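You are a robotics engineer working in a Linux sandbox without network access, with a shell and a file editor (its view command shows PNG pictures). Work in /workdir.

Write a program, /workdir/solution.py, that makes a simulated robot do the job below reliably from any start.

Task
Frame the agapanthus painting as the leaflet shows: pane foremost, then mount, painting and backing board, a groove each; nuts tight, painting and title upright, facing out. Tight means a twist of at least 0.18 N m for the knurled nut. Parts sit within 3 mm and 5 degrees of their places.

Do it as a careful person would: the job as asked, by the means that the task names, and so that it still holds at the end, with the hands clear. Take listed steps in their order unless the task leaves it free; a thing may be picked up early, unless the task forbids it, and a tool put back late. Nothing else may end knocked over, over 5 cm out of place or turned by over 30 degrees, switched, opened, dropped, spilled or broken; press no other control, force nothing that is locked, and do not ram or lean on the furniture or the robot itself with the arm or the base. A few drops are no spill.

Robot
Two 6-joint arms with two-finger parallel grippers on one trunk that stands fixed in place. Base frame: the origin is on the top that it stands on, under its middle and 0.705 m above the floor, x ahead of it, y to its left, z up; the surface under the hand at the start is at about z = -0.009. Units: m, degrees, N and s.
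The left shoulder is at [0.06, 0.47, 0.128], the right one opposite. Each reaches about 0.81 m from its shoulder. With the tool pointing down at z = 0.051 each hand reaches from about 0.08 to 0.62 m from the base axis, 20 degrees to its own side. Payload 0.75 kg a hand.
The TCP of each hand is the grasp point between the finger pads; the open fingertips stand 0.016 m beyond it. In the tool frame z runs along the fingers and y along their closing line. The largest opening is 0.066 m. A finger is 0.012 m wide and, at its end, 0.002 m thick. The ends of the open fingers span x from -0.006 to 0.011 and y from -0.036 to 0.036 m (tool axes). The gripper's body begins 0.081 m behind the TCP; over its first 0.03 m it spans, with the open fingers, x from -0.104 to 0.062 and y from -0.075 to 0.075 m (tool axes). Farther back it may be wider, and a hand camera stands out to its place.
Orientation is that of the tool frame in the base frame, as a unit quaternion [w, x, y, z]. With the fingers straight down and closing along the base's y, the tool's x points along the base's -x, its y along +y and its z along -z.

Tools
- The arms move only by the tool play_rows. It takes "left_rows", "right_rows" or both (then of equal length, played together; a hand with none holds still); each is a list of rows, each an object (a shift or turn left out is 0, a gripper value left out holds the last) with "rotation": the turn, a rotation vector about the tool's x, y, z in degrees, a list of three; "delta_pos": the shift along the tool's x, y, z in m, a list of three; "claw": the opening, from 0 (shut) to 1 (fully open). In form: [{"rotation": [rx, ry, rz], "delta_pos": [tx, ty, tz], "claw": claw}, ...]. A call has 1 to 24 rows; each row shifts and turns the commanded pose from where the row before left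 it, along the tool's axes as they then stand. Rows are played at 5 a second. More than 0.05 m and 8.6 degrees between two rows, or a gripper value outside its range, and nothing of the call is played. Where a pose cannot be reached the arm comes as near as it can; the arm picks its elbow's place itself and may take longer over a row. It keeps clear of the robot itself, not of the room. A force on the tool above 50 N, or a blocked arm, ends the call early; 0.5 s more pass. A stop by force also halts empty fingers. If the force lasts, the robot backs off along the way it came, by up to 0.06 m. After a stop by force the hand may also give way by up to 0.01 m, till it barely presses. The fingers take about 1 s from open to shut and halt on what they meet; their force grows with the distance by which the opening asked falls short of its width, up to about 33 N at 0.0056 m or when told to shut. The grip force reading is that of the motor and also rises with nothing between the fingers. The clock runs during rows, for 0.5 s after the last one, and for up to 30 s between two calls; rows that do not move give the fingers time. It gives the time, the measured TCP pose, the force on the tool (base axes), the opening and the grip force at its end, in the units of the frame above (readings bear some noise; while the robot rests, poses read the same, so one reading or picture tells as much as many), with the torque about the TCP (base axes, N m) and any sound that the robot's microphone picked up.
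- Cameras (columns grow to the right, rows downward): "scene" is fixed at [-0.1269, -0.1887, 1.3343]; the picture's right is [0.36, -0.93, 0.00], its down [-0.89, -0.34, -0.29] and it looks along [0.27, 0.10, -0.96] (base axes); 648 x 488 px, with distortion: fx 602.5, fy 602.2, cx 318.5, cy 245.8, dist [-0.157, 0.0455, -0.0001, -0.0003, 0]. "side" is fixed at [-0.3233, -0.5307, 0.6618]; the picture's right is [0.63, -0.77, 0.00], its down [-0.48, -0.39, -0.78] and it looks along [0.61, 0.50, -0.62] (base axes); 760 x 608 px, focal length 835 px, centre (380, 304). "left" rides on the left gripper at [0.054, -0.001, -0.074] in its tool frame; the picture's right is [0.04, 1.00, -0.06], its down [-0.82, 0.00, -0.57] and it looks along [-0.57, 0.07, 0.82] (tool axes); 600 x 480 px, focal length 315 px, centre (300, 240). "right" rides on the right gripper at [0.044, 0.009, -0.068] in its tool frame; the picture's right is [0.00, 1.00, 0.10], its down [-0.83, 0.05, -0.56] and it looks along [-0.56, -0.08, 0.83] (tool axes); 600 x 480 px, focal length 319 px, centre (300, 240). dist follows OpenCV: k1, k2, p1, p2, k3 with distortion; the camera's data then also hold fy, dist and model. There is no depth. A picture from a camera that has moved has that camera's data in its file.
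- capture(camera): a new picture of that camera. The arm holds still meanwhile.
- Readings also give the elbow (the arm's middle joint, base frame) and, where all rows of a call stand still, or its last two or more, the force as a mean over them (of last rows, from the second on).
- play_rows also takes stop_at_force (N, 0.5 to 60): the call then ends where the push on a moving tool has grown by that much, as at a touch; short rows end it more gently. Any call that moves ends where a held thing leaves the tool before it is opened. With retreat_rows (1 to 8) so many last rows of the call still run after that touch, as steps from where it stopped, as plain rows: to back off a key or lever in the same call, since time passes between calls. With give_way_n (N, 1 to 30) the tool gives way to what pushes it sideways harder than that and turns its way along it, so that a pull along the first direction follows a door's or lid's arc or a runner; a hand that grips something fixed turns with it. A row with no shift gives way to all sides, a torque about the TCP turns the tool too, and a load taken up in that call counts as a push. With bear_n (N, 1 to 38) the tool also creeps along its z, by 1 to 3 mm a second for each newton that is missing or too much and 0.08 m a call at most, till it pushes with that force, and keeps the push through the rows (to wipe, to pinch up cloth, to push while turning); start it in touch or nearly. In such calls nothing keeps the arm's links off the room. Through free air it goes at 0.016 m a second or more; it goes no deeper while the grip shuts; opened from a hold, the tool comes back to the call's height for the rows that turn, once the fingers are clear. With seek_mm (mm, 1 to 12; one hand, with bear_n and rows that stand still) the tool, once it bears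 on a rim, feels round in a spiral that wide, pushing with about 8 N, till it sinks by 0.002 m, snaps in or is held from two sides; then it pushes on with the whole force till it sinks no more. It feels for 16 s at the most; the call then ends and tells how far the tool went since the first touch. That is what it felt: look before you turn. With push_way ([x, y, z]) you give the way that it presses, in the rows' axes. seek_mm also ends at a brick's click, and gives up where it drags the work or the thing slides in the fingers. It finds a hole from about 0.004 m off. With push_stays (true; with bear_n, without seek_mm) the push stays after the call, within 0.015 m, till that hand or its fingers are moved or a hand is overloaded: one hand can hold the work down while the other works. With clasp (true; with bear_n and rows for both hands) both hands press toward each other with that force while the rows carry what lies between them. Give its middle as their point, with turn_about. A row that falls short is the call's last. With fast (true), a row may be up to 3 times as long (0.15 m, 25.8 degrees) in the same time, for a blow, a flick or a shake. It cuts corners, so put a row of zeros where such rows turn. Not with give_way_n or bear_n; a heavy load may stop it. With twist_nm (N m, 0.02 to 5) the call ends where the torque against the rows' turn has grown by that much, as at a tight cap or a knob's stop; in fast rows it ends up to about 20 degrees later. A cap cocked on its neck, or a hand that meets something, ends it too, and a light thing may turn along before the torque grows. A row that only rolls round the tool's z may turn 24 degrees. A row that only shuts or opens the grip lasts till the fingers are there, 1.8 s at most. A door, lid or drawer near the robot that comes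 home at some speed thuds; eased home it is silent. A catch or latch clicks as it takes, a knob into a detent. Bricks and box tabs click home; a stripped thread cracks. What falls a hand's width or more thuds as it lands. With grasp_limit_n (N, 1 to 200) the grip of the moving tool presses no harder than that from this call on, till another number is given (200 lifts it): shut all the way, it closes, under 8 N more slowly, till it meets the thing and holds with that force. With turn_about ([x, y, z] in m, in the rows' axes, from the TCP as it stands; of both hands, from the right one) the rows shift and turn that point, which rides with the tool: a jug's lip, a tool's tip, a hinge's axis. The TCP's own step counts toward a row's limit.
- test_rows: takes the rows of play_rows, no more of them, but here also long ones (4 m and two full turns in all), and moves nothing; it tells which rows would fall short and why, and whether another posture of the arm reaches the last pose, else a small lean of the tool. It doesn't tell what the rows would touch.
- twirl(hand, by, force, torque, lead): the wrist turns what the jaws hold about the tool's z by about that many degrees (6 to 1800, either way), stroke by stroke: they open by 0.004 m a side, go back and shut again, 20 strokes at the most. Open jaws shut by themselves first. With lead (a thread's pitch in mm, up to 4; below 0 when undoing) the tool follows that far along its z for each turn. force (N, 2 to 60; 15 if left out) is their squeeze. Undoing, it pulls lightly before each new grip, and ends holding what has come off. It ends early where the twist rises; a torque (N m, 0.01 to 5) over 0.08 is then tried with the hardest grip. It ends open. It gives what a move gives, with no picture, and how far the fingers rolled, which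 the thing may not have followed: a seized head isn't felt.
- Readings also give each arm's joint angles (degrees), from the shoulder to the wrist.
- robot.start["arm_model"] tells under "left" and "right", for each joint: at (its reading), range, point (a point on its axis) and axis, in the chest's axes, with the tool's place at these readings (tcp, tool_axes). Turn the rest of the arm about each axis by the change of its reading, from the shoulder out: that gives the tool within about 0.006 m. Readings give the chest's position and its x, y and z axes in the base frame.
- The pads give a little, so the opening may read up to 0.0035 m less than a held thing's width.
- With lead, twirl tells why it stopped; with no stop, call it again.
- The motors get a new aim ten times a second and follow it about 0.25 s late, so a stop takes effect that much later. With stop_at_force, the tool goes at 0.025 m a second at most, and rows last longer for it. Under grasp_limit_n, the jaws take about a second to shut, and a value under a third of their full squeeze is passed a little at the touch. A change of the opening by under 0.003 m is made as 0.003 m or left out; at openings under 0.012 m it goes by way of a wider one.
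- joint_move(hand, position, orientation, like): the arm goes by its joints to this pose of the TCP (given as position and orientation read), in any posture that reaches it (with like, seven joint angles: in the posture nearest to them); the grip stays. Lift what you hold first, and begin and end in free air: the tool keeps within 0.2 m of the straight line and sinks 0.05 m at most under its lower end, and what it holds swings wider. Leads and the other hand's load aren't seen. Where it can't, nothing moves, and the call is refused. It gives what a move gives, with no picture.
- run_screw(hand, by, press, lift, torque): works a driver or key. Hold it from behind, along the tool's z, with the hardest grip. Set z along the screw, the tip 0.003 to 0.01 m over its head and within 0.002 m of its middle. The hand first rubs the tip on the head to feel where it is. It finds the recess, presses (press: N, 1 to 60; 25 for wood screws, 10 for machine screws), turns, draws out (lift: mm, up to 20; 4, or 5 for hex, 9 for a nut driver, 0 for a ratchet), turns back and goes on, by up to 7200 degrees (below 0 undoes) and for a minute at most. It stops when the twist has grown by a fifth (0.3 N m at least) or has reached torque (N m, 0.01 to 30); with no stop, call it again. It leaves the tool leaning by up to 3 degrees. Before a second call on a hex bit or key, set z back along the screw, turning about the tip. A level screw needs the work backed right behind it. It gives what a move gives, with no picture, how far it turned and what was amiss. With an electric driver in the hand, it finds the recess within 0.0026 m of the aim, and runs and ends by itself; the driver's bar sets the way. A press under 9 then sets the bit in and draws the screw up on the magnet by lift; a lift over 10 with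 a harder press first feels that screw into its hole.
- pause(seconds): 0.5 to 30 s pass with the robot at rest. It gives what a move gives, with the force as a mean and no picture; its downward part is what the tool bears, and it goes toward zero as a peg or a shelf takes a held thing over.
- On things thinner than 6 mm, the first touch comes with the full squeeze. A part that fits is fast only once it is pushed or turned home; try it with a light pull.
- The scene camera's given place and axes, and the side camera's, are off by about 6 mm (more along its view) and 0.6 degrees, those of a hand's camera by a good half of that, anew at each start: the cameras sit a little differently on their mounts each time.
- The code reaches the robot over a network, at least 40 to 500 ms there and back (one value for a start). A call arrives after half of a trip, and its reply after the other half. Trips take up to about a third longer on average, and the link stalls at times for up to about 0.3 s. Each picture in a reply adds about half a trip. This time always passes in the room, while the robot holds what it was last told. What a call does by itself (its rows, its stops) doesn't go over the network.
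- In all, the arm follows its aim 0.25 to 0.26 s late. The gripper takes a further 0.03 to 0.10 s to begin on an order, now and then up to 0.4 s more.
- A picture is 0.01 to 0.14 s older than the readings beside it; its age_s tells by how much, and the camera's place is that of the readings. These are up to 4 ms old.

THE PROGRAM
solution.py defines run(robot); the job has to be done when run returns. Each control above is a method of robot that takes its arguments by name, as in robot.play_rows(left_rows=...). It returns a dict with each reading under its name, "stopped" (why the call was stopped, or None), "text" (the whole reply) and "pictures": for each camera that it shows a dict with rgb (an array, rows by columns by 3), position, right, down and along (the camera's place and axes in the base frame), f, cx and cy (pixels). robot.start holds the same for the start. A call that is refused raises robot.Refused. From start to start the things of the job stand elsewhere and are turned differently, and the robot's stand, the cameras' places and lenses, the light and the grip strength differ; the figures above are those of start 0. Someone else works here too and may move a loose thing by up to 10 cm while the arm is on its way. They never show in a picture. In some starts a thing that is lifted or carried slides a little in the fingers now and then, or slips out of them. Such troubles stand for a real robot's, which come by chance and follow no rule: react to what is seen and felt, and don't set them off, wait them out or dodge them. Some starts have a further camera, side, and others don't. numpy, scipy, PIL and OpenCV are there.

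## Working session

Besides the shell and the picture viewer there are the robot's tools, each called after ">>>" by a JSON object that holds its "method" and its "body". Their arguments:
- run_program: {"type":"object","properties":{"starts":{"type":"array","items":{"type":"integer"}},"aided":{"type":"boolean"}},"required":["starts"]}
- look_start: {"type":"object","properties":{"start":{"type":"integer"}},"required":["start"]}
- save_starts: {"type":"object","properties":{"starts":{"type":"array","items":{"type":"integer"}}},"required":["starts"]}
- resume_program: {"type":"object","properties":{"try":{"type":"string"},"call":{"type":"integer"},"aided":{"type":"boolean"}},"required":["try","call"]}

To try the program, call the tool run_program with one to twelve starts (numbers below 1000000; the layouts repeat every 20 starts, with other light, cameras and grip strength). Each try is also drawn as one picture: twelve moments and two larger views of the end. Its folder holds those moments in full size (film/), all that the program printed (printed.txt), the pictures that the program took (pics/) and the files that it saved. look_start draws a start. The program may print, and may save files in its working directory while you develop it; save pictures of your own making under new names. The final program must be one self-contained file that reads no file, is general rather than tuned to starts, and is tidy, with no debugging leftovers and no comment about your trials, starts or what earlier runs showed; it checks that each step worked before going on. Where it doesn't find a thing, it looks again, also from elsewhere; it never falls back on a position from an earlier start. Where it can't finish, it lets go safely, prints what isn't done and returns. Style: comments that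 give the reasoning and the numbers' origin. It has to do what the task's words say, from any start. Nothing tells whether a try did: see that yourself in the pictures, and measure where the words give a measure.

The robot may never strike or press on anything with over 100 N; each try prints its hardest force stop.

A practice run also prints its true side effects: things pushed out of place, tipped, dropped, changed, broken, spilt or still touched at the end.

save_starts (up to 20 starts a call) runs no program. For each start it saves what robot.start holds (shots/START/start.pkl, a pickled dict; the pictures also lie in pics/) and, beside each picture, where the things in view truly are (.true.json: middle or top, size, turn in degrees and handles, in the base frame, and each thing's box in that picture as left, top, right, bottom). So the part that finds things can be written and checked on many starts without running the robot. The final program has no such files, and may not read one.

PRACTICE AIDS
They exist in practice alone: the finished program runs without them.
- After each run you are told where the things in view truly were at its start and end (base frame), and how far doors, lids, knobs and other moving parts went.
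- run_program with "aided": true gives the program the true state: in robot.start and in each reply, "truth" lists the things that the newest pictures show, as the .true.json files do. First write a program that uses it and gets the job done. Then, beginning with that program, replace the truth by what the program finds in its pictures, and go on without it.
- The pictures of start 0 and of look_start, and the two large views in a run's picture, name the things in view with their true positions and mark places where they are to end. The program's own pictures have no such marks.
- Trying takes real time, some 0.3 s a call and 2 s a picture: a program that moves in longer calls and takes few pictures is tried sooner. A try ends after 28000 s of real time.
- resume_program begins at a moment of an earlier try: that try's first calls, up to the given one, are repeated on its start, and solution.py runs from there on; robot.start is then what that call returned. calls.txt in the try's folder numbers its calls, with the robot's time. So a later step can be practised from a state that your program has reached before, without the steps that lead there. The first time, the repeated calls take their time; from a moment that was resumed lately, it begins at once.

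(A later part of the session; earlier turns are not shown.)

```bash
cd /workdir && ls && wc -l src/*.py dev/*.py && cat mk.sh
```

```text
__pycache__
dev
mk.sh
pics
runs
shots
solution.py
src
start0
v
   175 src/a_geo.py
   152 src/b_parts.py
   135 src/c_estimate.py
   310 src/d_vision.py
   314 src/e_arm.py
    92 src/f_find.py
   194 src/g_bench.py
   117 src/h_survey.py
   243 src/i_plan.py
   134 src/j_handle.py
    31 dev/crop.py
     5 dev/ed.py
    28 dev/exp1.py
    44 dev/exp2.py
    26 dev/exp3.py
    32 dev/exp4.py
    37 dev/exp5.py
    25 dev/fake.py
     9 dev/g.py
    62 dev/hook.py
    21 dev/id1.py
    44 dev/id2.py
    46 dev/id3.py
    28 dev/id4.py
    39 dev/id5.py
   137 dev/ident.py
    17 dev/jl.py
    40 dev/kin0.py
    19 dev/lag.py
    22 dev/lay.py
    13 dev/mont.py
    41 dev/mv0.py
    29 dev/o.py
    43 dev/off.py
    11 dev/pm.py
     9 dev/reach.py
    13 dev/rec.py
    10 dev/t0.py
    10 dev/t1.py
    17 dev/t2.py
    25 dev/t3.py
    11 dev/t_job.py
     8 dev/t_leaf.py
    26 dev/t_nut.py
    24 dev/t_park.py
    16 dev/t_slow.py
     7 dev/t_survey.py
    13 dev/t_x.py
    22 dev/world.py
  2926 total
#!/bin/sh
cd /workdir; cat src/[a-z]_*.py > solution.py
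[ -n "$1" ] && cat dev/hook.py dev/$1.py >> solution.py
python3 -m py_compile solution.py
```

```bash
cd /workdir && cat src/a_geo.py src/b_parts.py
```

```text
"""Frame the agapanthus painting with two soft-jointed arms.

The grooves leave about 1 mm of play, while the arms are read some degrees wrong and stick
and slip by millimetres. So the program
  * keeps one estimate (a Kalman filter) of the parts' places and of the arms' and cameras'
    errors, and feeds it by fitting the parts' edges to every picture,
  * lets the idle hand's camera watch each part just before it goes in, and
  * closes the loop on the joint readings before every touch.
The parts go in as the task lists them: pane, mount, painting, backing board, rail, nuts, title.

Lengths are in metres and angles in radians, unless a table says mm. A pose is a 4 x 4 matrix.
"""
import itertools

import cv2
import numpy as np
from numpy.linalg import inv, norm
from scipy.spatial.transform import Rotation

MM = 1e-3
DEG = np.pi / 180
X, Y, Z = 0, 1, 2
UP = np.array([0.0, 0.0, 1.0])
SIDE = {'left': 1, 'right': -1}


class Trouble(Exception):
    """A step did not work out; the text tells what was seen or felt."""


# ------------------------------------------------------------------------------- geometry

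def shift(x=0.0, y=0.0, z=0.0):
    pose = np.eye(4)
    pose[:3, 3] = x, y, z
    return pose


def turn(axis, angle):
    """The turn about one axis; an array of angles gives an array of poses."""
    i, j = (axis + 1) % 3, (axis + 2) % 3
    pose = np.zeros(np.shape(angle) + (4, 4))
    pose[..., axis, axis] = pose[..., 3, 3] = 1
    pose[..., i, i] = pose[..., j, j] = np.cos(angle)
    pose[..., j, i] = np.sin(angle)
    pose[..., i, j] = -pose[..., j, i]
    return pose


def from_vector(vector):
    """The pose for six numbers: a shift and a rotation vector."""
    vector = np.array(vector, float)
    pose = np.zeros(vector.shape[:-1] + (4, 4))
    pose[..., :3, :3] = Rotation.from_rotvec(vector[..., 3:]).as_matrix()
    pose[..., :3, 3] = vector[..., :3]
    pose[..., 3, 3] = 1
    return pose


def to_vector(pose):
    rotation = Rotation.from_matrix(np.array(pose[..., :3, :3])).as_rotvec()
    return np.concatenate([pose[..., :3, 3], rotation], -1)


def carry(pose, points):
    """Points given in a pose's own axes, in the axes that the pose is given in."""
    points = np.asarray(points, float)
    offset = pose[..., None, :3, 3] if pose.ndim > 2 and points.ndim > 1 else pose[..., :3, 3]
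    return points @ np.swapaxes(pose[..., :3, :3], -1, -2) + offset


def heading(pose):
    return np.arctan2(pose[..., Y, X], pose[..., X, X])


def wrap(angle):
    return (angle + np.pi) % (2 * np.pi) - np.pi


def pointing_down(yaw, tilt=0.0):
    """Tool axes with the camera's side toward yaw and the fingers leaning that way by tilt."""
    return turn(Z, yaw) @ turn(Y, -tilt) @ turn(X, np.pi)


def between(start, end, step):
    """Poses on the straight way from start (left out) to end; 0.2 m of lever count a turn."""
    way = to_vector(inv(start) @ end)
    count = int(max(norm(way[:3]), 0.2 * norm(way[3:])) / step) + 1
    return start @ from_vector(np.arange(1, count + 1)[:, None] / count * way)


# ----------------------------------------------------------------------------- kinematics
# Link lengths as robot.start["arm_model"] gives them. Of the seven angles read, the third is
# a dummy, and the left arm counts its three rolling joints the other way round.

UPPER_ARM = (0.05955, 0.0, 0.3)
FOREARM = 0.3
HAND = 0.1997
# Some degrees inside the joints' ranges, and off the stretched elbow and the straight wrist,
# where the robot would choose another posture for the same row.
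JOINT_LOW = np.array([-150, -98, 24, -168, 12, -171]) * DEG
JOINT_HIGH = np.array([150, 67, 165, 168, 123, 171]) * DEG
MAX_OPENING = 0.066
FINGERTIP = 0.0155          # beyond the TCP
PAD_MIDDLE = 0.0025         # along the tool's x: the fingers' ends span -6 to 11 mm


def shoulder(side):
    return np.array([0.06, 0.47 * SIDE[side], 0.128])


def links(side, q):
    """Poses of the upper arm, the forearm and the tool at joint angles q (..., 6)."""
    upper = shift(*shoulder(side)) @ turn(Z, q[..., 0]) @ turn(Y, q[..., 1])
    fore = upper @ shift(*UPPER_ARM) @ turn(Y, q[..., 2])
    wrist = turn(Z, q[..., 3]) @ turn(Y, q[..., 4]) @ turn(Z, q[..., 5])
    return upper, fore, fore @ shift(z=FOREARM) @ wrist @ shift(z=HAND)


def tool_at(side, q):
    return links(side, q)[2]


def joints_for(side, tool):
    """Joint angles (elbow up, wrist bent down) for tool poses; joint_room tells the reach."""
    wrist = tool[..., :3, 3] - HAND * tool[..., :3, Z] - shoulder(side)
    upper, crank = norm(UPPER_ARM), np.arctan2(UPPER_ARM[X], UPPER_ARM[Z])
    cosine = ((wrist ** 2).sum(-1) - upper ** 2 - FOREARM ** 2) / (2 * upper * FOREARM)
    bend = np.arccos(np.clip(cosine, -1, 1)) - np.maximum(cosine - 1, 0)    # < 0: out of reach
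    q0 = np.arctan2(wrist[..., Y], wrist[..., X])
    q1 = (np.arctan2(np.hypot(wrist[..., X], wrist[..., Y]), wrist[..., Z]) - crank
          - np.arctan2(FOREARM * np.sin(bend), upper + FOREARM * np.cos(bend)))
    q2 = bend + crank
    rest = np.swapaxes(turn(Z, q0) @ turn(Y, q1 + q2), -1, -2) @ tool
    return np.stack([q0, q1, q2, np.arctan2(rest[..., Y, Z], rest[..., X, Z]),
                     np.arccos(np.clip(rest[..., Z, Z], -1, 1)),
                     np.arctan2(rest[..., Z, Y], -rest[..., Z, X])], -1)


def joint_room(q):
    """The angle left to the nearest end of a joint's range, or till the block on the back
    of the hand (42 degrees off its axis, seen from the wrist) comes down on the forearm."""
    apart = np.arccos(-np.cos(42 * DEG) * np.cos(q[..., 4])
                      - np.sin(42 * DEG) * np.sin(q[..., 4]) * np.cos(q[..., 5]))
    return np.minimum(np.minimum(q - JOINT_LOW, JOINT_HIGH - q).min(-1), apart - 30 * DEG)


def hand_balls(opening):
    """Balls (x, y, z, radius; tool axes) that cover the gripper, the fingers first.

    The fingers are wedges that widen from the tip; their outline is measured in the hand
    cameras' pictures, the body's is from the robot's description (all in mm).
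    """
    finger = [(-1, 1, 12, 3.5), (6, 1, 12, 3.5), (-2.5, 2.5, 4, 4.5), (7, 2.5, 4, 4.5),
              (-4, 4.5, -6, 6), (7.5, 4.5, -6, 6), (-6, 7, -18, 8), (8, 7, -18, 8),
              (-11, 10, -33, 11), (9, 10, -33, 11), (-19, 11, -52, 15), (11, 11, -52, 15)]
    fingers = [(x, sign * (opening / 2 / MM + y), z, radius)
               for x, y, z, radius in finger for sign in (1, -1)]
    slide = [(0, y, -88, 28) for y in (-52, -26, 0, 26, 52)]
    body = [(50, 0, -78, 20), (38, 0, -105, 26), (-83, 0, -108, 34), (-45, 0, -115, 30),
            (0, 0, -120, 40), (0, 0, -160, 40), (0, 0, -200, 42)]
    return np.array(fingers + slide + body) * MM


TIP_BALLS, FINGER_BALLS = 16, 24
UPPER_BALLS = np.array([(0, 0, 0.14, 0.045), (0, 0, 0.22, 0.045), (0.005, 0, 0.29, 0.05)])
FORE_BALLS = np.array([(0, 0, z, radius) for z, radius in
                       ((0, 0.055), (0.06, 0.042), (0.12, 0.04), (0.18, 0.045), (0.24, 0.045))])


def arm_balls(side, q, on_tool):
    """Centres (..., n, 3) and radii (n) of the balls on the tool and those that cover the arm."""
    groups = list(zip(links(side, q), (UPPER_BALLS, FORE_BALLS, on_tool)))[::-1]
    return (np.concatenate([carry(pose, balls[:, :3]) for pose, balls in groups], -2),
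            np.concatenate([balls[:, 3] for _, balls in groups]))


# ---------------------------------------------------------------------------------- parts
# The kit's proportions in mm, measured by fitting edges in many views. The whole kit comes
# a little larger or smaller, across and in height apart; the estimate finds those two factors.
# A part's own X runs along its length, its front looks toward -Y, and Z = 0 is its underside.

BASE_TOP = 21.45
POST_X, POST_Y, POST_TOP = (69.1, 92.0), (-15.3, 20.5), 131.9
GROOVE_END = 75.9
GROOVE_Y = {'pane': -7.9, 'mount': -0.9, 'painting': 6.1, 'backing board': 13.1}
SILL_TOP, GROOVE_FLOOR = 31.0, 32.3
STUD_X, STUD_Y, STUD_TOP = 82.7, 2.6, 161.2
TITLE_Y, TITLE_FLOOR = -31.9, 13.5
SHEET_X, SHEET_TOP = 75.0, 105.0
TITLE_X, TITLE_TOP = 28.0, 24.0
HALF_THICKNESS = 1.5
RAIL_X, RAIL_Y, RAIL_TOP = 92.1, 18.0, 18.0
NUT_RADIUS, NUT_TOP = 12.45, 18.0
LEAD_IN = 5.4               # so far a nut slips over its stud before the thread begins
RACK_TOP, RACK_SLOT_Y, RACK_FLOOR = 19.55, 45.3, 5.0
HOLDER_TOP, HOLDER_FLOOR = 11.75, 4.0
FOOT = 0.6                  # so much of a standing part's side is lost in the table's cover


def outline(xs, ys, z):
    corners = [(xs[0], ys[0], z), (xs[1], ys[0], z), (xs[1], ys[1], z), (xs[0], ys[1], z)]
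    return list(zip(corners, corners[1:] + corners[:1]))


def uprights(xs, ys, zs):
    return [((x, y, zs[0]), (x, y, zs[1])) for x in xs for y in ys]


def block(xs, ys, zs):
    return outline(xs, ys, zs[0]) + outline(xs, ys, zs[1]) + uprights(xs, ys, zs)


def ring(x, y, z, radius, count=8):
    """A polygon whose sides touch the circle at their middles, where they are sampled."""
    radius = radius / np.cos(np.pi / count)
    corners = [(x + radius * np.cos(angle), y + radius * np.sin(angle), z)
               for angle in np.linspace(0, 2 * np.pi, count + 1)]
    return list(zip(corners, corners[1:]))


def both(half):
    return -half, half


class Shape:
    """Edges to look for, boxes (x range, y range, z range) that hide and collide, and upright
    cylinders (x, y, radius, z range), whose edges depend on where they are seen from."""

    def __init__(self, edges, boxes, cylinders=(), clear=False):
        self.edges = np.array(edges, float) * MM
        self.boxes = np.sort(np.array(boxes, float), -1).swapaxes(1, 2) * MM
        self.low, self.high = self.boxes[:, 0].min(0), self.boxes[:, 1].max(0)
        self.cylinders, self.clear = cylinders, clear

    def edges_from(self, eye):
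        sides = []
        for (x, y, radius, zs), sign in itertools.product(self.cylinders, (1, -1)):
            way = eye[:2] / MM - (x, y)
            angle = np.arctan2(way[Y], way[X]) + sign * np.arccos(min(radius / norm(way), 1))
            sides += uprights([x + radius * np.cos(angle)], [y + radius * np.sin(angle)], zs)
        return np.vstack([self.edges, np.reshape(sides, (-1, 2, 3)) * MM])


class NutShape(Shape):
    """A knurled head on a collar. It glitters, so only its outline counts."""

    HEIGHTS, RADII = (0.2, 2.9, 3.0, 15.0, NUT_TOP), (8.1, 8.1, 12.2, 12.2, 8.7)

    def __init__(self):
        rims = [edge for z, radius in zip(self.HEIGHTS, self.RADII)
                for edge in ring(0, 0, z, radius, 16)]
        super().__init__(rims, [(both(NUT_RADIUS), both(NUT_RADIUS), (0, NUT_TOP))],
                         [(0, 0, NUT_RADIUS, self.HEIGHTS[2:4])])

    def edges_from(self, eye):
        edges = super().edges_from(eye)
        ways = edges.mean(1) - eye
        steps = np.linspace(-25, 25, 100)[:, None, None]
        passed = edges.mean(1) / MM + steps * ways / norm(ways, axis=1, keepdims=True)
        radii = np.interp(passed[..., Z], self.HEIGHTS, self.RADII, 0, 0)
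        return edges[(norm(passed[..., :2], axis=2) > radii - 0.1).all(0)]


def frame_shape():
    base = both(110), both(47.5), (FOOT, BASE_TOP)
    sill = both(POST_X[0]), POST_Y, (BASE_TOP, SILL_TOP)
    lip = both(POST_X[0]), (POST_Y[0], -10.9), (BASE_TOP, 38.0)
    boxes = [base, sill, lip]
    edges = block(*base) + outline(both(28.9), (TITLE_Y - 2.1, TITLE_Y + 2.1), BASE_TOP)
    edges += outline(both(POST_X[1]), POST_Y, BASE_TOP)
    edges += [((-POST_X[0], y, z), (POST_X[0], y, z))
              for y, z in ((POST_Y[1], SILL_TOP), (lip[Y][0], lip[Z][1]), (lip[Y][1], lip[Z][1]))]
    for end in (1, -1):
        inner, outer, bottom = end * POST_X[0], end * POST_X[1], end * GROOVE_END
        stud = end * STUD_X
        boxes += [((inner, outer), POST_Y, (BASE_TOP, POST_TOP)),
                  ((stud - 2, stud + 2), (STUD_Y - 2, STUD_Y + 2), (POST_TOP, STUD_TOP))]
        edges += uprights((inner, outer), POST_Y, (lip[Z][1], POST_TOP))
        edges += outline((inner, outer), POST_Y, POST_TOP)[:3]
        for y in GROOVE_Y.values():
            edges += [((bottom, y - 2.85, POST_TOP), (bottom, y + 2.85, POST_TOP))]
            edges += uprights([inner], (y - 1.8, y + 1.8), (43, POST_TOP - 12))
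    return Shape(edges, boxes, [(x, STUD_Y, 2.9, (POST_TOP, STUD_TOP - 1)) for x in both(STUD_X)])


def stand_shape(half_x, half_y, top, screw_x, slots=()):
    """A rack or the title's holder: a slotted board with two screw heads."""
    board = both(half_x), both(half_y), (FOOT, top)
    edges = block(*board) + [edge for x in both(screw_x) for edge in ring(x, 0, top + 1.1, 2.9)]
    for y in slots:
        edges += outline(both(77.8), (y - 2.7, y + 2.7), top)
    return Shape(edges, [board])


def plate_shape(half_x, top, clear=False):
    plate = both(half_x), both(HALF_THICKNESS), (0, top)
    return Shape(block(*plate), [plate], clear=clear)


def mount_shape():
    faces, window_x, window_z = both(1.25), 56.0, (17.4, 87.6)
    bars = [(both(SHEET_X), faces, zs) for zs in ((0, window_z[0]), (window_z[1], SHEET_TOP))]
    bars += [((end * window_x, end * SHEET_X), faces, (0, SHEET_TOP)) for end in (1, -1)]
    edges = block(both(SHEET_X), faces, (0, SHEET_TOP)) + block(both(window_x), faces, window_z)
    return Shape(edges, bars)


def rail_shape():
    bar = both(RAIL_X), both(RAIL_Y), (FOOT / 2, RAIL_TOP)
    holes = [edge for x in both(STUD_X) for edge in ring(x, 0, RAIL_TOP, 3.4)]
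    return Shape(block(*bar) + holes, [bar])


RACK = stand_shape(87.1, 60.4, RACK_TOP, 60.2, both(RACK_SLOT_Y))
NUT = NutShape()
SHAPES = {
    'frame': frame_shape(), 'left rack': RACK, 'right rack': RACK, 'rail': rail_shape(),
    'holder': stand_shape(45, 11.9, HOLDER_TOP, 38), 'mount': mount_shape(),
    'painting': plate_shape(SHEET_X, SHEET_TOP), 'backing board': plate_shape(SHEET_X, SHEET_TOP),
    'title': plate_shape(TITLE_X, TITLE_TOP), 'first nut': NUT, 'second nut': NUT,
    'pane': plate_shape(SHEET_X, SHEET_TOP, clear=True),
}
RACKS = ('left rack', 'right rack')
NUTS = ('first nut', 'second nut')
LOOSE = ('frame', 'rail') + NUTS    # the racks and the holder are screwed down
SHEETS = ('pane', 'mount', 'painting', 'backing board')     # from the front to the back
```

```bash
cd /workdir && cat src/c_estimate.py src/d_vision.py
```

```text
# ------------------------------------------------------------------------------- estimate

def spread(shifts_mm, turns_deg):
    """Standard deviations for a pose; one number stands for all three axes."""
    return np.r_[np.broadcast_to(shifts_mm, 3) * MM, np.broadcast_to(turns_deg, 3) * DEG]


class Estimate:
    """An extended Kalman filter. Its models are functions of the state that take whole
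    arrays of states, so one call gives all the derivatives."""

    PROBE = 1e-3            # standard deviations, for the derivatives

    def __init__(self):
        self.x, self.cov = np.zeros(0), np.zeros((0, 0))
        self.size_slot = self.unknowns([0.05, 0.08])

    def unknowns(self, deviations):
        slot = slice(len(self.x), len(self.x) + len(deviations))
        self.x = np.pad(self.x, (0, len(deviations)))
        self.cov = np.pad(self.cov, (0, len(deviations)))
        self.cov[slot, slot] = np.diag(np.square(deviations))
        return slot

    def size(self, x=None):
        """The kit's scale along X, Y and Z."""
        return 1 + (self.x if x is None else x)[..., self.size_slot][..., [0, 0, 1]]

    def scaled(self, point_mm, x=None):
        """The shift to a point of the parts' tables, at the kit's true size."""
        point = self.size(x) * point_mm * MM
        return from_vector(np.concatenate([point, 0 * point], -1))

    def snapshot(self):
        return self.x.copy(), self.cov.copy()

    def restore(self, snapshot):
        self.x, self.cov = snapshot[0].copy(), snapshot[1].copy()

    def slopes(self, model):
        """A square root of the covariance, and the model's change along each of its columns."""
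        values, vectors = np.linalg.eigh(self.cov)
        root = vectors * np.sqrt(np.maximum(values, 0))
        outputs = model(self.x + self.PROBE * np.vstack([0 * self.x, root.T]))
        return root, (outputs[1:] - outputs[0]).reshape(len(root), -1).T / self.PROBE

    def modes(self, model, count):
        """The ways of changing the state by one deviation that change the model most."""
        root, slopes = self.slopes(model)
        ways = np.linalg.eigh(slopes.T @ slopes)[1][:, ::-1][:, :count]
        return root @ ways, slopes @ ways

    def absorb(self, modes, step, information):
        """Move by step along the modes, about which that much has been learnt."""
        unit = np.eye(len(step))
        self.x = self.x + modes @ step
        self.cov = self.cov - modes @ (unit - inv(unit + information)) @ modes.T

    def constrain(self, model, deviations):
        """Take in that the model's outputs are zero, within the given deviations."""
        modes, slopes = self.modes(lambda x: model(x) / deviations, len(deviations))
        information, step = slopes.T @ slopes, np.zeros(len(deviations))
        for _ in range(3):
            miss = slopes @ step - model(self.x + modes @ step) / deviations
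            step = np.linalg.solve(np.eye(len(step)) + information, slopes.T @ miss)
        self.absorb(modes, step, information)

    def fade(self, slot, kept, deviations):
        """Let these unknowns drift back toward their first spread; kept is the share that stays."""
        self.x[slot] *= kept
        self.cov[slot] *= kept
        self.cov[:, slot] *= kept
        self.cov[slot, slot] += (1 - kept ** 2) * np.diag(np.square(deviations))


class Body:
    """Anything with an uncertain pose. It rides on its parent: the table, a part or a hand."""

    def __init__(self, estimate, parent=None, base=None, deviations=(0,) * 6):
        self.estimate, self.parent = estimate, parent
        self.base = np.eye(4) if base is None else base
        self.slot, self.slack, self.pivot = estimate.unknowns(deviations), deviations, np.eye(4)

    def on_parent(self, x=None):
        return self.base @ from_vector((self.estimate.x if x is None else x)[..., self.slot])

    def pose(self, x=None):
        return self.parent.pose(x) @ self.on_parent(x) if self.parent else self.on_parent(x)

    def put(self, parent, slack, where=None, pivot=np.eye(4)):
        """Ride on parent from now on, at where(state) or else where the body is now.

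        slack tells how far it may be off that place, and how far it may slip later on.
        """
        estimate, where = self.estimate, where or self.pose

        def relative(x):
            return inv(parent.pose(x)) @ where(x)

        base = relative(estimate.x)
        root, slopes = estimate.slopes(lambda x: to_vector(inv(base) @ relative(x)))
        root[self.slot] = slopes
        estimate.x[self.slot], estimate.cov = 0, root @ root.T
        self.parent, self.base, self.slack, self.pivot = parent, base, slack, pivot
        self.loosen(slack)

    def loosen(self, deviations):
        """Allow for a chance move along and about the axes of the body's pivot."""
        axes = self.pivot[:3, :3]
        lever = np.kron(np.eye(2), axes)
        lever[:3, 3:] = np.cross(self.pivot[:3, 3], axes.T).T
        self.estimate.cov[self.slot, self.slot] += lever @ np.diag(np.square(deviations)) @ lever.T


class Thing(Body):
    """A part of the kit, or a stand. It has no parent while its place is not known."""

    def __init__(self, estimate, name):
        super().__init__(estimate)
        self.name, self.shape = name, SHAPES[name]
        self.home = None        # the seat where it can be put back

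    def stretched(self, x=None):
        """Takes the points of its shape to the base frame."""
        size = self.estimate.size(x)
        return self.pose(x) * np.concatenate([size, np.ones_like(size[..., :1])], -1)[..., None, :]

    def at(self, *point_mm, x=None):
        """The pose, with this thing's axes, of a point of the parts' tables."""
        return self.pose(x) @ self.estimate.scaled(point_mm, x)

    def middle(self):
        return carry(self.stretched(), (self.shape.low + self.shape.high) / 2)


# --------------------------------------------------------------------------------- vision

TO_LUMA_CHROMA = np.array([[0.3, 0.59, 0.11], [0.7, -0.59, -0.11], [-0.3, -0.59, 0.89]])
TO_YELLOWNESS = np.array([[20, 50, -70], [-30, 30, 0], [4, 4, 0]])
DIRECTIONS = 8              # classes of edge direction in the coarse search
MARK_SPACING = 7            # px between the samples along an edge
GOOD_FIT = 0.55             # a right fit finds some 85 % of its edges, a wrong one under 40 %


def camera_pose(data):
    axes = Rotation.from_matrix(np.c_[data['right'], data['down'], data['along']])
    return from_vector(np.r_[data['position'], axes.as_rotvec()])


def gradient(image):
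    smooth = cv2.GaussianBlur(image.astype('f'), (0, 0), 0.7)
    return [cv2.Scharr(smooth, -1, 1 - axis, axis, scale=1 / 32) for axis in (X, Y)]


def ray_hits(eye, points, boxes, reach=1.0, skin=0.2 * MM):
    """Whether the rays from eye toward the points enter a box before reach times their length."""
    way = points - eye
    way = np.where(np.abs(way) < 1e-12, 1e-12, way)[:, None]
    first, second = (boxes[:, 0] + skin - eye) / way, (boxes[:, 1] - skin - eye) / way
    enter, leave = np.minimum(first, second).max(2), np.maximum(first, second).min(2)
    return ((enter < leave) & (enter < reach) & (leave > 0)).any(1)


def best_step(score, slopes, widths, draws):
    """Cross-entropy search along whitened modes, while the score is blurred less and less."""
    random = np.random.default_rng(0)
    count = slopes.shape[-1]
    steps = random.normal(size=(draws, count)) * random.uniform(0.2, 1.5, (draws, 1))
    metric = slopes.T @ slopes / len(slopes)
    for width in widths:
        best = steps[np.argsort(0.5 * (steps ** 2).sum(1) - score(steps, width))[:25]]
        scatter = np.linalg.cholesky(inv(metric / (0.4 * width) ** 2 + 3 * np.eye(count)))
        steps = np.repeat(best, 30, 0)
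        steps = np.vstack([best, steps + random.normal(size=steps.shape) @ scatter.T])
    return best[0]


class Marks:
    """Sample points on those edges of a thing that a picture should show."""

    def __init__(self, picture, thing, others=()):
        view = picture.view(thing)
        back = inv(view)
        edges = thing.shape.edges_from(back[:3, 3])
        rays = carry(view, edges)
        rays /= norm(rays, axis=2, keepdims=True)
        lengths = picture.focal[X] * norm(rays[:, 0] - rays[:, 1], axis=1)
        spacing = MARK_SPACING * (2 if thing.shape.clear else 1)    # faint edges: average more
        counts = np.where(lengths > 1.4, np.clip(np.round(lengths / spacing - 0.3), 1, 24), 0)
        edge = np.repeat(np.arange(len(edges)), counts.astype(int))
        place = np.concatenate([(np.arange(count) + 0.7) / (count + 0.4) for count in counts])
        along = edges[edge, 1] - edges[edge, 0]
        points = edges[edge, 0] + place[:, None] * along
        seen = carry(view, points)
        pixels = picture.project(seen)
        tangents = picture.project(carry(view, points + 1e-3 * along)) - pixels
        spans = norm(tangents, axis=1) + 1e-12
        tangents /= spans[:, None]
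        normals = np.c_[-tangents[:, Y], tangents[:, X]]
        metres = seen[:, Z] / picture.focal[X]

        def on_thing(offset):
            beside = seen + np.pad(normals, ((0, 0), (0, 1))) * offset * metres[:, None]
            return ray_hits(back[:3, 3], carry(back, beside), thing.shape.boxes, np.inf, 0)

        keep = picture.shows(seen)
        weights = np.ones(len(points))
        if thing.shape is not NUT:
            keep &= ~ray_hits(back[:3, 3], points, thing.shape.boxes)
            # A crease may not show at all, and close to the outline it would be taken for that.
            crease = on_thing(0.2) & on_thing(-0.2)
            keep &= ~crease | (on_thing(2.5) & on_thing(-2.5))
            weights[crease] = 0.5
        for other in others:
            if other is not thing and not other.shape.clear:
                into = inv(picture.view(other))
                keep &= ~ray_hits(into[:3, 3], carry(into, seen), other.shape.boxes)
        self.picture, self.thing, self.count = picture, thing, int(keep.sum())
        self.points, self.pixels, self.weights = points[keep], pixels[keep], weights[keep]
        self.tangents, self.normals, self.metres = tangents[keep], normals[keep], metres[keep]
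        self.spans = np.minimum(spans * 1e3 / counts[edge], spacing)[keep]
        # A third of a pixel of noise and 0.2 mm of error in the shape; the marks of one edge
        # share their error, so that they count as three at most.
        self.noise = np.hypot(0.35, 0.2 * MM / self.metres) * (1.4 if thing.shape is NUT else 1)
        self.share = 1 / (1 + np.bincount(edge[keep], minlength=len(edges))[edge[keep]] / 3)
        middle = picture.project(carry(view, (thing.shape.low + thing.shape.high) / 2))
        outward = np.sign(((self.pixels - middle) * self.normals).sum(1))
        self.bleed = outward * (0.7 if thing.shape is NUT else 0)
        angles = np.arctan2(self.normals[:, Y], self.normals[:, X])
        self.directions = np.round(angles * DIRECTIONS / np.pi).astype(int) % DIRECTIONS

    def pixels_at(self, x):
        return self.picture.project(carry(self.picture.view(self.thing, x), self.points))

    def offsets(self, x):
        """How far the marks move along their normals with the state x."""
        return ((self.pixels_at(x) - self.pixels) * self.normals).sum(-1)

    def crossings(self, reach):
        """Where edges cross each mark's normal (px from the mark), and how strong they are."""
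        offsets, shape = np.arange(-reach, reach + 0.1, 0.5), self.thing.shape
        places = np.linspace(-0.4, 0.4, 7 if shape.clear else 3)
        slopes = self.picture.brass_gradient if shape is NUT else self.picture.gradient
        across = 0
        for place in places:
            start = self.pixels + place * self.spans[:, None] * self.tangents
            grid = (start[:, None] + offsets[:, None] * self.normals[:, None]).astype('f')
            for axis in (X, Y):
                across = across + (cv2.remap(slopes[axis], grid, None, cv2.INTER_CUBIC)
                                   * self.normals[:, axis, None, None])
        # In units of the faintest edge that counts, in grey levels a pixel.
        size = norm(across, axis=2) / len(places) / (1.0 if shape.clear else 2.0)
        before, here, after = size[:, :-4], size[:, 2:-2], size[:, 4:]
        bulge = 2 * here - before - after
        peak = (here >= size[:, 1:-3]) & (here > size[:, 3:-1]) & (here > 1) & (bulge > 0)
        refined = offsets[2:-2] + np.clip((after - before) / np.maximum(2 * bulge, 1e-6), -0.5, 0.5)
        return refined, np.where(peak, np.minimum(here, 7), 0)


def joined(all_marks, *names):
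    return [np.concatenate([getattr(marks, name) for marks in all_marks]) for name in names]


class Picture:
    """One camera's picture, with what the robot itself hides in it."""

    def __init__(self, data, camera, robot_balls):
        self.rgb, self.camera = np.asarray(data['rgb']), camera
        self.focal = np.array([data['f'], data.get('fy', data['f'])])
        self.centre = np.array([data['cx'], data['cy']]) - 0.5      # pixel middles are whole
        self.distortion = data.get('dist')
        self.extent = np.array(self.rgb.shape[1::-1])
        self.gradient = gradient(self.rgb @ TO_LUMA_CHROMA.T)
        # Brass is told by its hue alone, which neither its glitter nor its shadow changes.
        self.brass_gradient = gradient(np.log(self.rgb + 12.0) @ TO_YELLOWNESS.T)
        self.edge_distances = None
        self.robot_depth = np.full(self.rgb.shape[:2], np.inf, 'f')
        centres, radii = carry(inv(camera.pose()), robot_balls[0]), robot_balls[1] + 1.5 * MM
        for index in np.argsort(-centres[:, Z]):
            centre, radius = centres[index], radii[index]
            if centre[Z] > max(radius, 0.45 * norm(centre)):
                size = int(self.focal[X] * radius * norm(centre) / centre[Z] ** 2) + 2
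                middle = tuple(int(value) for value in self.project(centre))
                cv2.circle(self.robot_depth, middle, size, float(centre[Z] - radius), -1)
        # The balls are larger than the robot, which is dark grey: what is not, lies beside it.
        logs = np.log(cv2.GaussianBlur(self.rgb.astype('f'), (0, 0), 0.8) + 12)
        covered = np.isfinite(self.robot_depth)
        logs -= np.median(logs[covered | ~covered.any()], axis=0)
        light = logs.mean(2)
        grey = (light < 0.7) & (norm(logs - light[..., None], axis=2) < 0.22)
        grey = cv2.morphologyEx(grey.astype('u1'), cv2.MORPH_OPEN, np.ones((2, 2)))
        self.robot_depth[cv2.dilate(grey, np.ones((5, 5))) == 0] = np.inf

    def view(self, thing, x=None):
        return inv(self.camera.pose(x)) @ thing.stretched(x)

    def project(self, points):
        flat = points[..., :2] / np.maximum(points[..., 2:], 0.01)
        if self.distortion is not None:
            k1, k2, p1, p2, k3 = self.distortion
            square = np.minimum((flat ** 2).sum(-1, keepdims=True), 1.0)
            skew = 2 * (p2 * flat[..., :1] + p1 * flat[..., 1:])
            flat = (flat * (1 + square * (k1 + square * (k2 + square * k3)) + skew)
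                    + square * [p2, p1])
        return flat * self.focal + self.centre

    def lookup(self, pixels):
        """Rows and columns for these pixel places, and whether they lie well in the picture."""
        whole = np.round(pixels).astype(int)
        inside = np.clip(whole, 3, self.extent - 4)
        return inside[..., Y], inside[..., X], (inside == whole).all(-1)

    def shows(self, points):
        """Whether points (camera axes) lie in the picture and are not hidden by the robot."""
        rows, columns, inside = self.lookup(self.project(points))
        return inside & (points[..., Z] > 0.03) & (points[..., Z] < self.robot_depth[rows, columns])

    def colours(self, points):
        """The colours at points of the base frame, and whether each point is in view."""
        seen = carry(inv(self.camera.pose()), points)
        rows, columns, _ = self.lookup(self.project(seen))
        return self.rgb[rows, columns].astype(float), self.shows(seen)

    def nearness(self, pixels, directions, width):
        """From 1 on an edge of the same direction to 0 far off; 0.3 where nothing can be seen."""
        if self.edge_distances is None:
            gx, gy = self.gradient
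            xx, yy, xy = (gx * gx).sum(2), (gy * gy).sum(2), (gx * gy).sum(2)
            angle, strength = np.arctan2(2 * xy, xx - yy) / 2, 20 * np.sqrt(xx + yy)
            edges = cv2.Canny((strength * np.cos(angle)).astype('i2'),
                              (strength * np.sin(angle)).astype('i2'), 60, 140, L2gradient=True)
            self.edge_distances = np.array([cv2.distanceTransform(
                ((edges == 0) | (np.cos(2 * (angle - k * np.pi / DIRECTIONS)) < 0.75)).astype('u1'),
                cv2.DIST_L2, 3) for k in range(DIRECTIONS)])
        rows, columns, inside = self.lookup(pixels)
        near = 1 / (1 + (self.edge_distances[directions, rows, columns] / width) ** 2)
        return np.where(inside & np.isinf(self.robot_depth[rows, columns]), near, 0.3)


class Look:
    """Pictures of one moment. They are fitted together, before the arms move again."""

    def __init__(self, estimate, pictures):
        self.estimate, self.pictures, self.picture = estimate, pictures, pictures[0]
        self.fits = {}          # for each thing, the share of its edges that was found

    def marks(self, things, others):
        all_marks = [Marks(picture, thing, others) for picture in self.pictures for thing in things]
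        return [marks for marks in all_marks if marks.count]

    def align(self, things, others):
        """Bring things to within some pixels of their edges, if they may be farther off."""
        all_marks = self.marks(things, others)
        counts = [marks.count for marks in all_marks]
        if sum(counts) < 8:
            return
        some = slice(None, None, 1 + sum(counts) // 400)
        modes, slopes = self.estimate.modes(lambda x: np.concatenate(
            [marks.pixels_at(x) for marks in all_marks], -2)[..., some, :], 8)
        doubt = np.sqrt(2 * (slopes ** 2).sum() / len(slopes))
        if doubt < 7:
            return
        owners = np.repeat([marks.picture for marks in all_marks], counts)[some]
        pixels, directions, weights = (
            values[some] for values in joined(all_marks, 'pixels', 'directions', 'weights'))

        def score(steps, width):
            moved, total = pixels + (steps @ slopes.T).reshape(len(steps), -1, 2), 0
            for picture in self.pictures:
                own = owners == picture
                total += 2 * picture.nearness(moved[:, own], directions[own], width) @ weights[own]
            return total

        step = best_step(score, slopes, np.geomspace(min(doubt / 2, 10), 1.4, 7), 2500)
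        self.estimate.absorb(modes, step, slopes.T @ slopes / len(slopes) / 1.5 ** 2)

    def fit(self, thing, others, least=GOOD_FIT):
        """Fit a thing's edges, take the result in if enough of them are found, and tell so."""
        before = self.estimate.snapshot()
        if not thing.shape.clear:
            self.align([thing], others)
        self.fits[thing] = self.refine(self.marks([thing], others))
        if not self.confirms(thing, least):
            self.estimate.restore(before)
        return self.confirms(thing, least)

    def refine(self, all_marks):
        """Move marks onto edges. Gives the share that found one, or None for too few marks."""
        estimate = self.estimate
        if sum(marks.count for marks in all_marks) < 8:
            return None
        worth, share, noise, bleed, metres = joined(all_marks, 'weights', 'share', 'noise',
                                                    'bleed', 'metres')

        def offsets(x):
            return np.concatenate([marks.offsets(x) for marks in all_marks], -1)

        # The last mode changes no state: colour bleeds, so that a nut may look larger than it is.
        modes, slopes = estimate.modes(offsets, 2 + 6 * len(all_marks))
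        modes, slopes = np.pad(modes, ((0, 0), (0, 1))), np.c_[slopes, bleed]
        doubt = norm(slopes, axis=1)
        if worth.sum() < min(4 + 2 * doubt.mean(), 14):     # a chance match is too likely
            return None
        reach = np.clip(round(3 * doubt.max()), 7, 30)
        found, strength = np.concatenate([marks.crossings(reach) for marks in all_marks], 1)
        step, index = np.zeros(slopes.shape[1]), np.arange(len(found))

        def score(steps, width):
            # A lone edge on a mark's normal is strong evidence, one among many is weak.
            blurred = cv2.GaussianBlur(strength, (0, 1), 2 * width)
            odds = np.log(0.3 + 0.7 * blurred / (strength.mean(1, keepdims=True) + 0.1))
            bins = np.round(2 * steps @ slopes.T).astype(int) + odds.shape[1] // 2
            return odds[index, bins.clip(0, odds.shape[1] - 1)] @ (worth * share ** 0.5)

        if doubt.mean() > 0.7:
            step = best_step(score, slopes, np.geomspace(max(doubt.mean() / 2, 1), 0.6, 5), 1500)
        for width in (3, 2.5, 2, 2, 1.7, 1.7):
            window = width * noise
            misses = found - (offsets(estimate.x + modes @ step) + step[-1] * bleed)[:, None]
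            nearest = (np.log(strength + 1e-300) - 0.5 * (misses / window[:, None]) ** 2).argmax(1)
            miss = np.where(strength[index, nearest] > 0, misses[index, nearest], 1e3)
            weights = worth * share / (noise * (1 + (miss / window) ** 2)) ** 2
            information = (slopes.T * weights) @ slopes
            step = np.linalg.solve(np.eye(len(step)) + information,
                                   (slopes.T * weights) @ (miss + slopes @ step))
        # From afar, neighbouring edges blur into one, so such a picture is trusted less.
        estimate.absorb(modes, step, information / max(np.median(metres) / MM, 1) ** 3)
        return np.average(np.abs(miss) < 2 * noise, weights=worth)

    def follow(self, thing, others):
        """Fit a known thing. If that goes badly it may have slipped, so it is tried afresh."""
        before = self.estimate.snapshot()
        self.fit(thing, others)
        first, after = self.fits[thing], self.estimate.snapshot()
        if first is not None and first < 0.85:
            self.estimate.restore(before)
            thing.loosen(thing.slack)
            if not self.fit(thing, others, max(first + 0.12, GOOD_FIT)):
                self.estimate.restore(after)
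                self.fits[thing] = first

    def confirms(self, thing, least=GOOD_FIT):
        return (self.fits.get(thing) or 0) >= least
```

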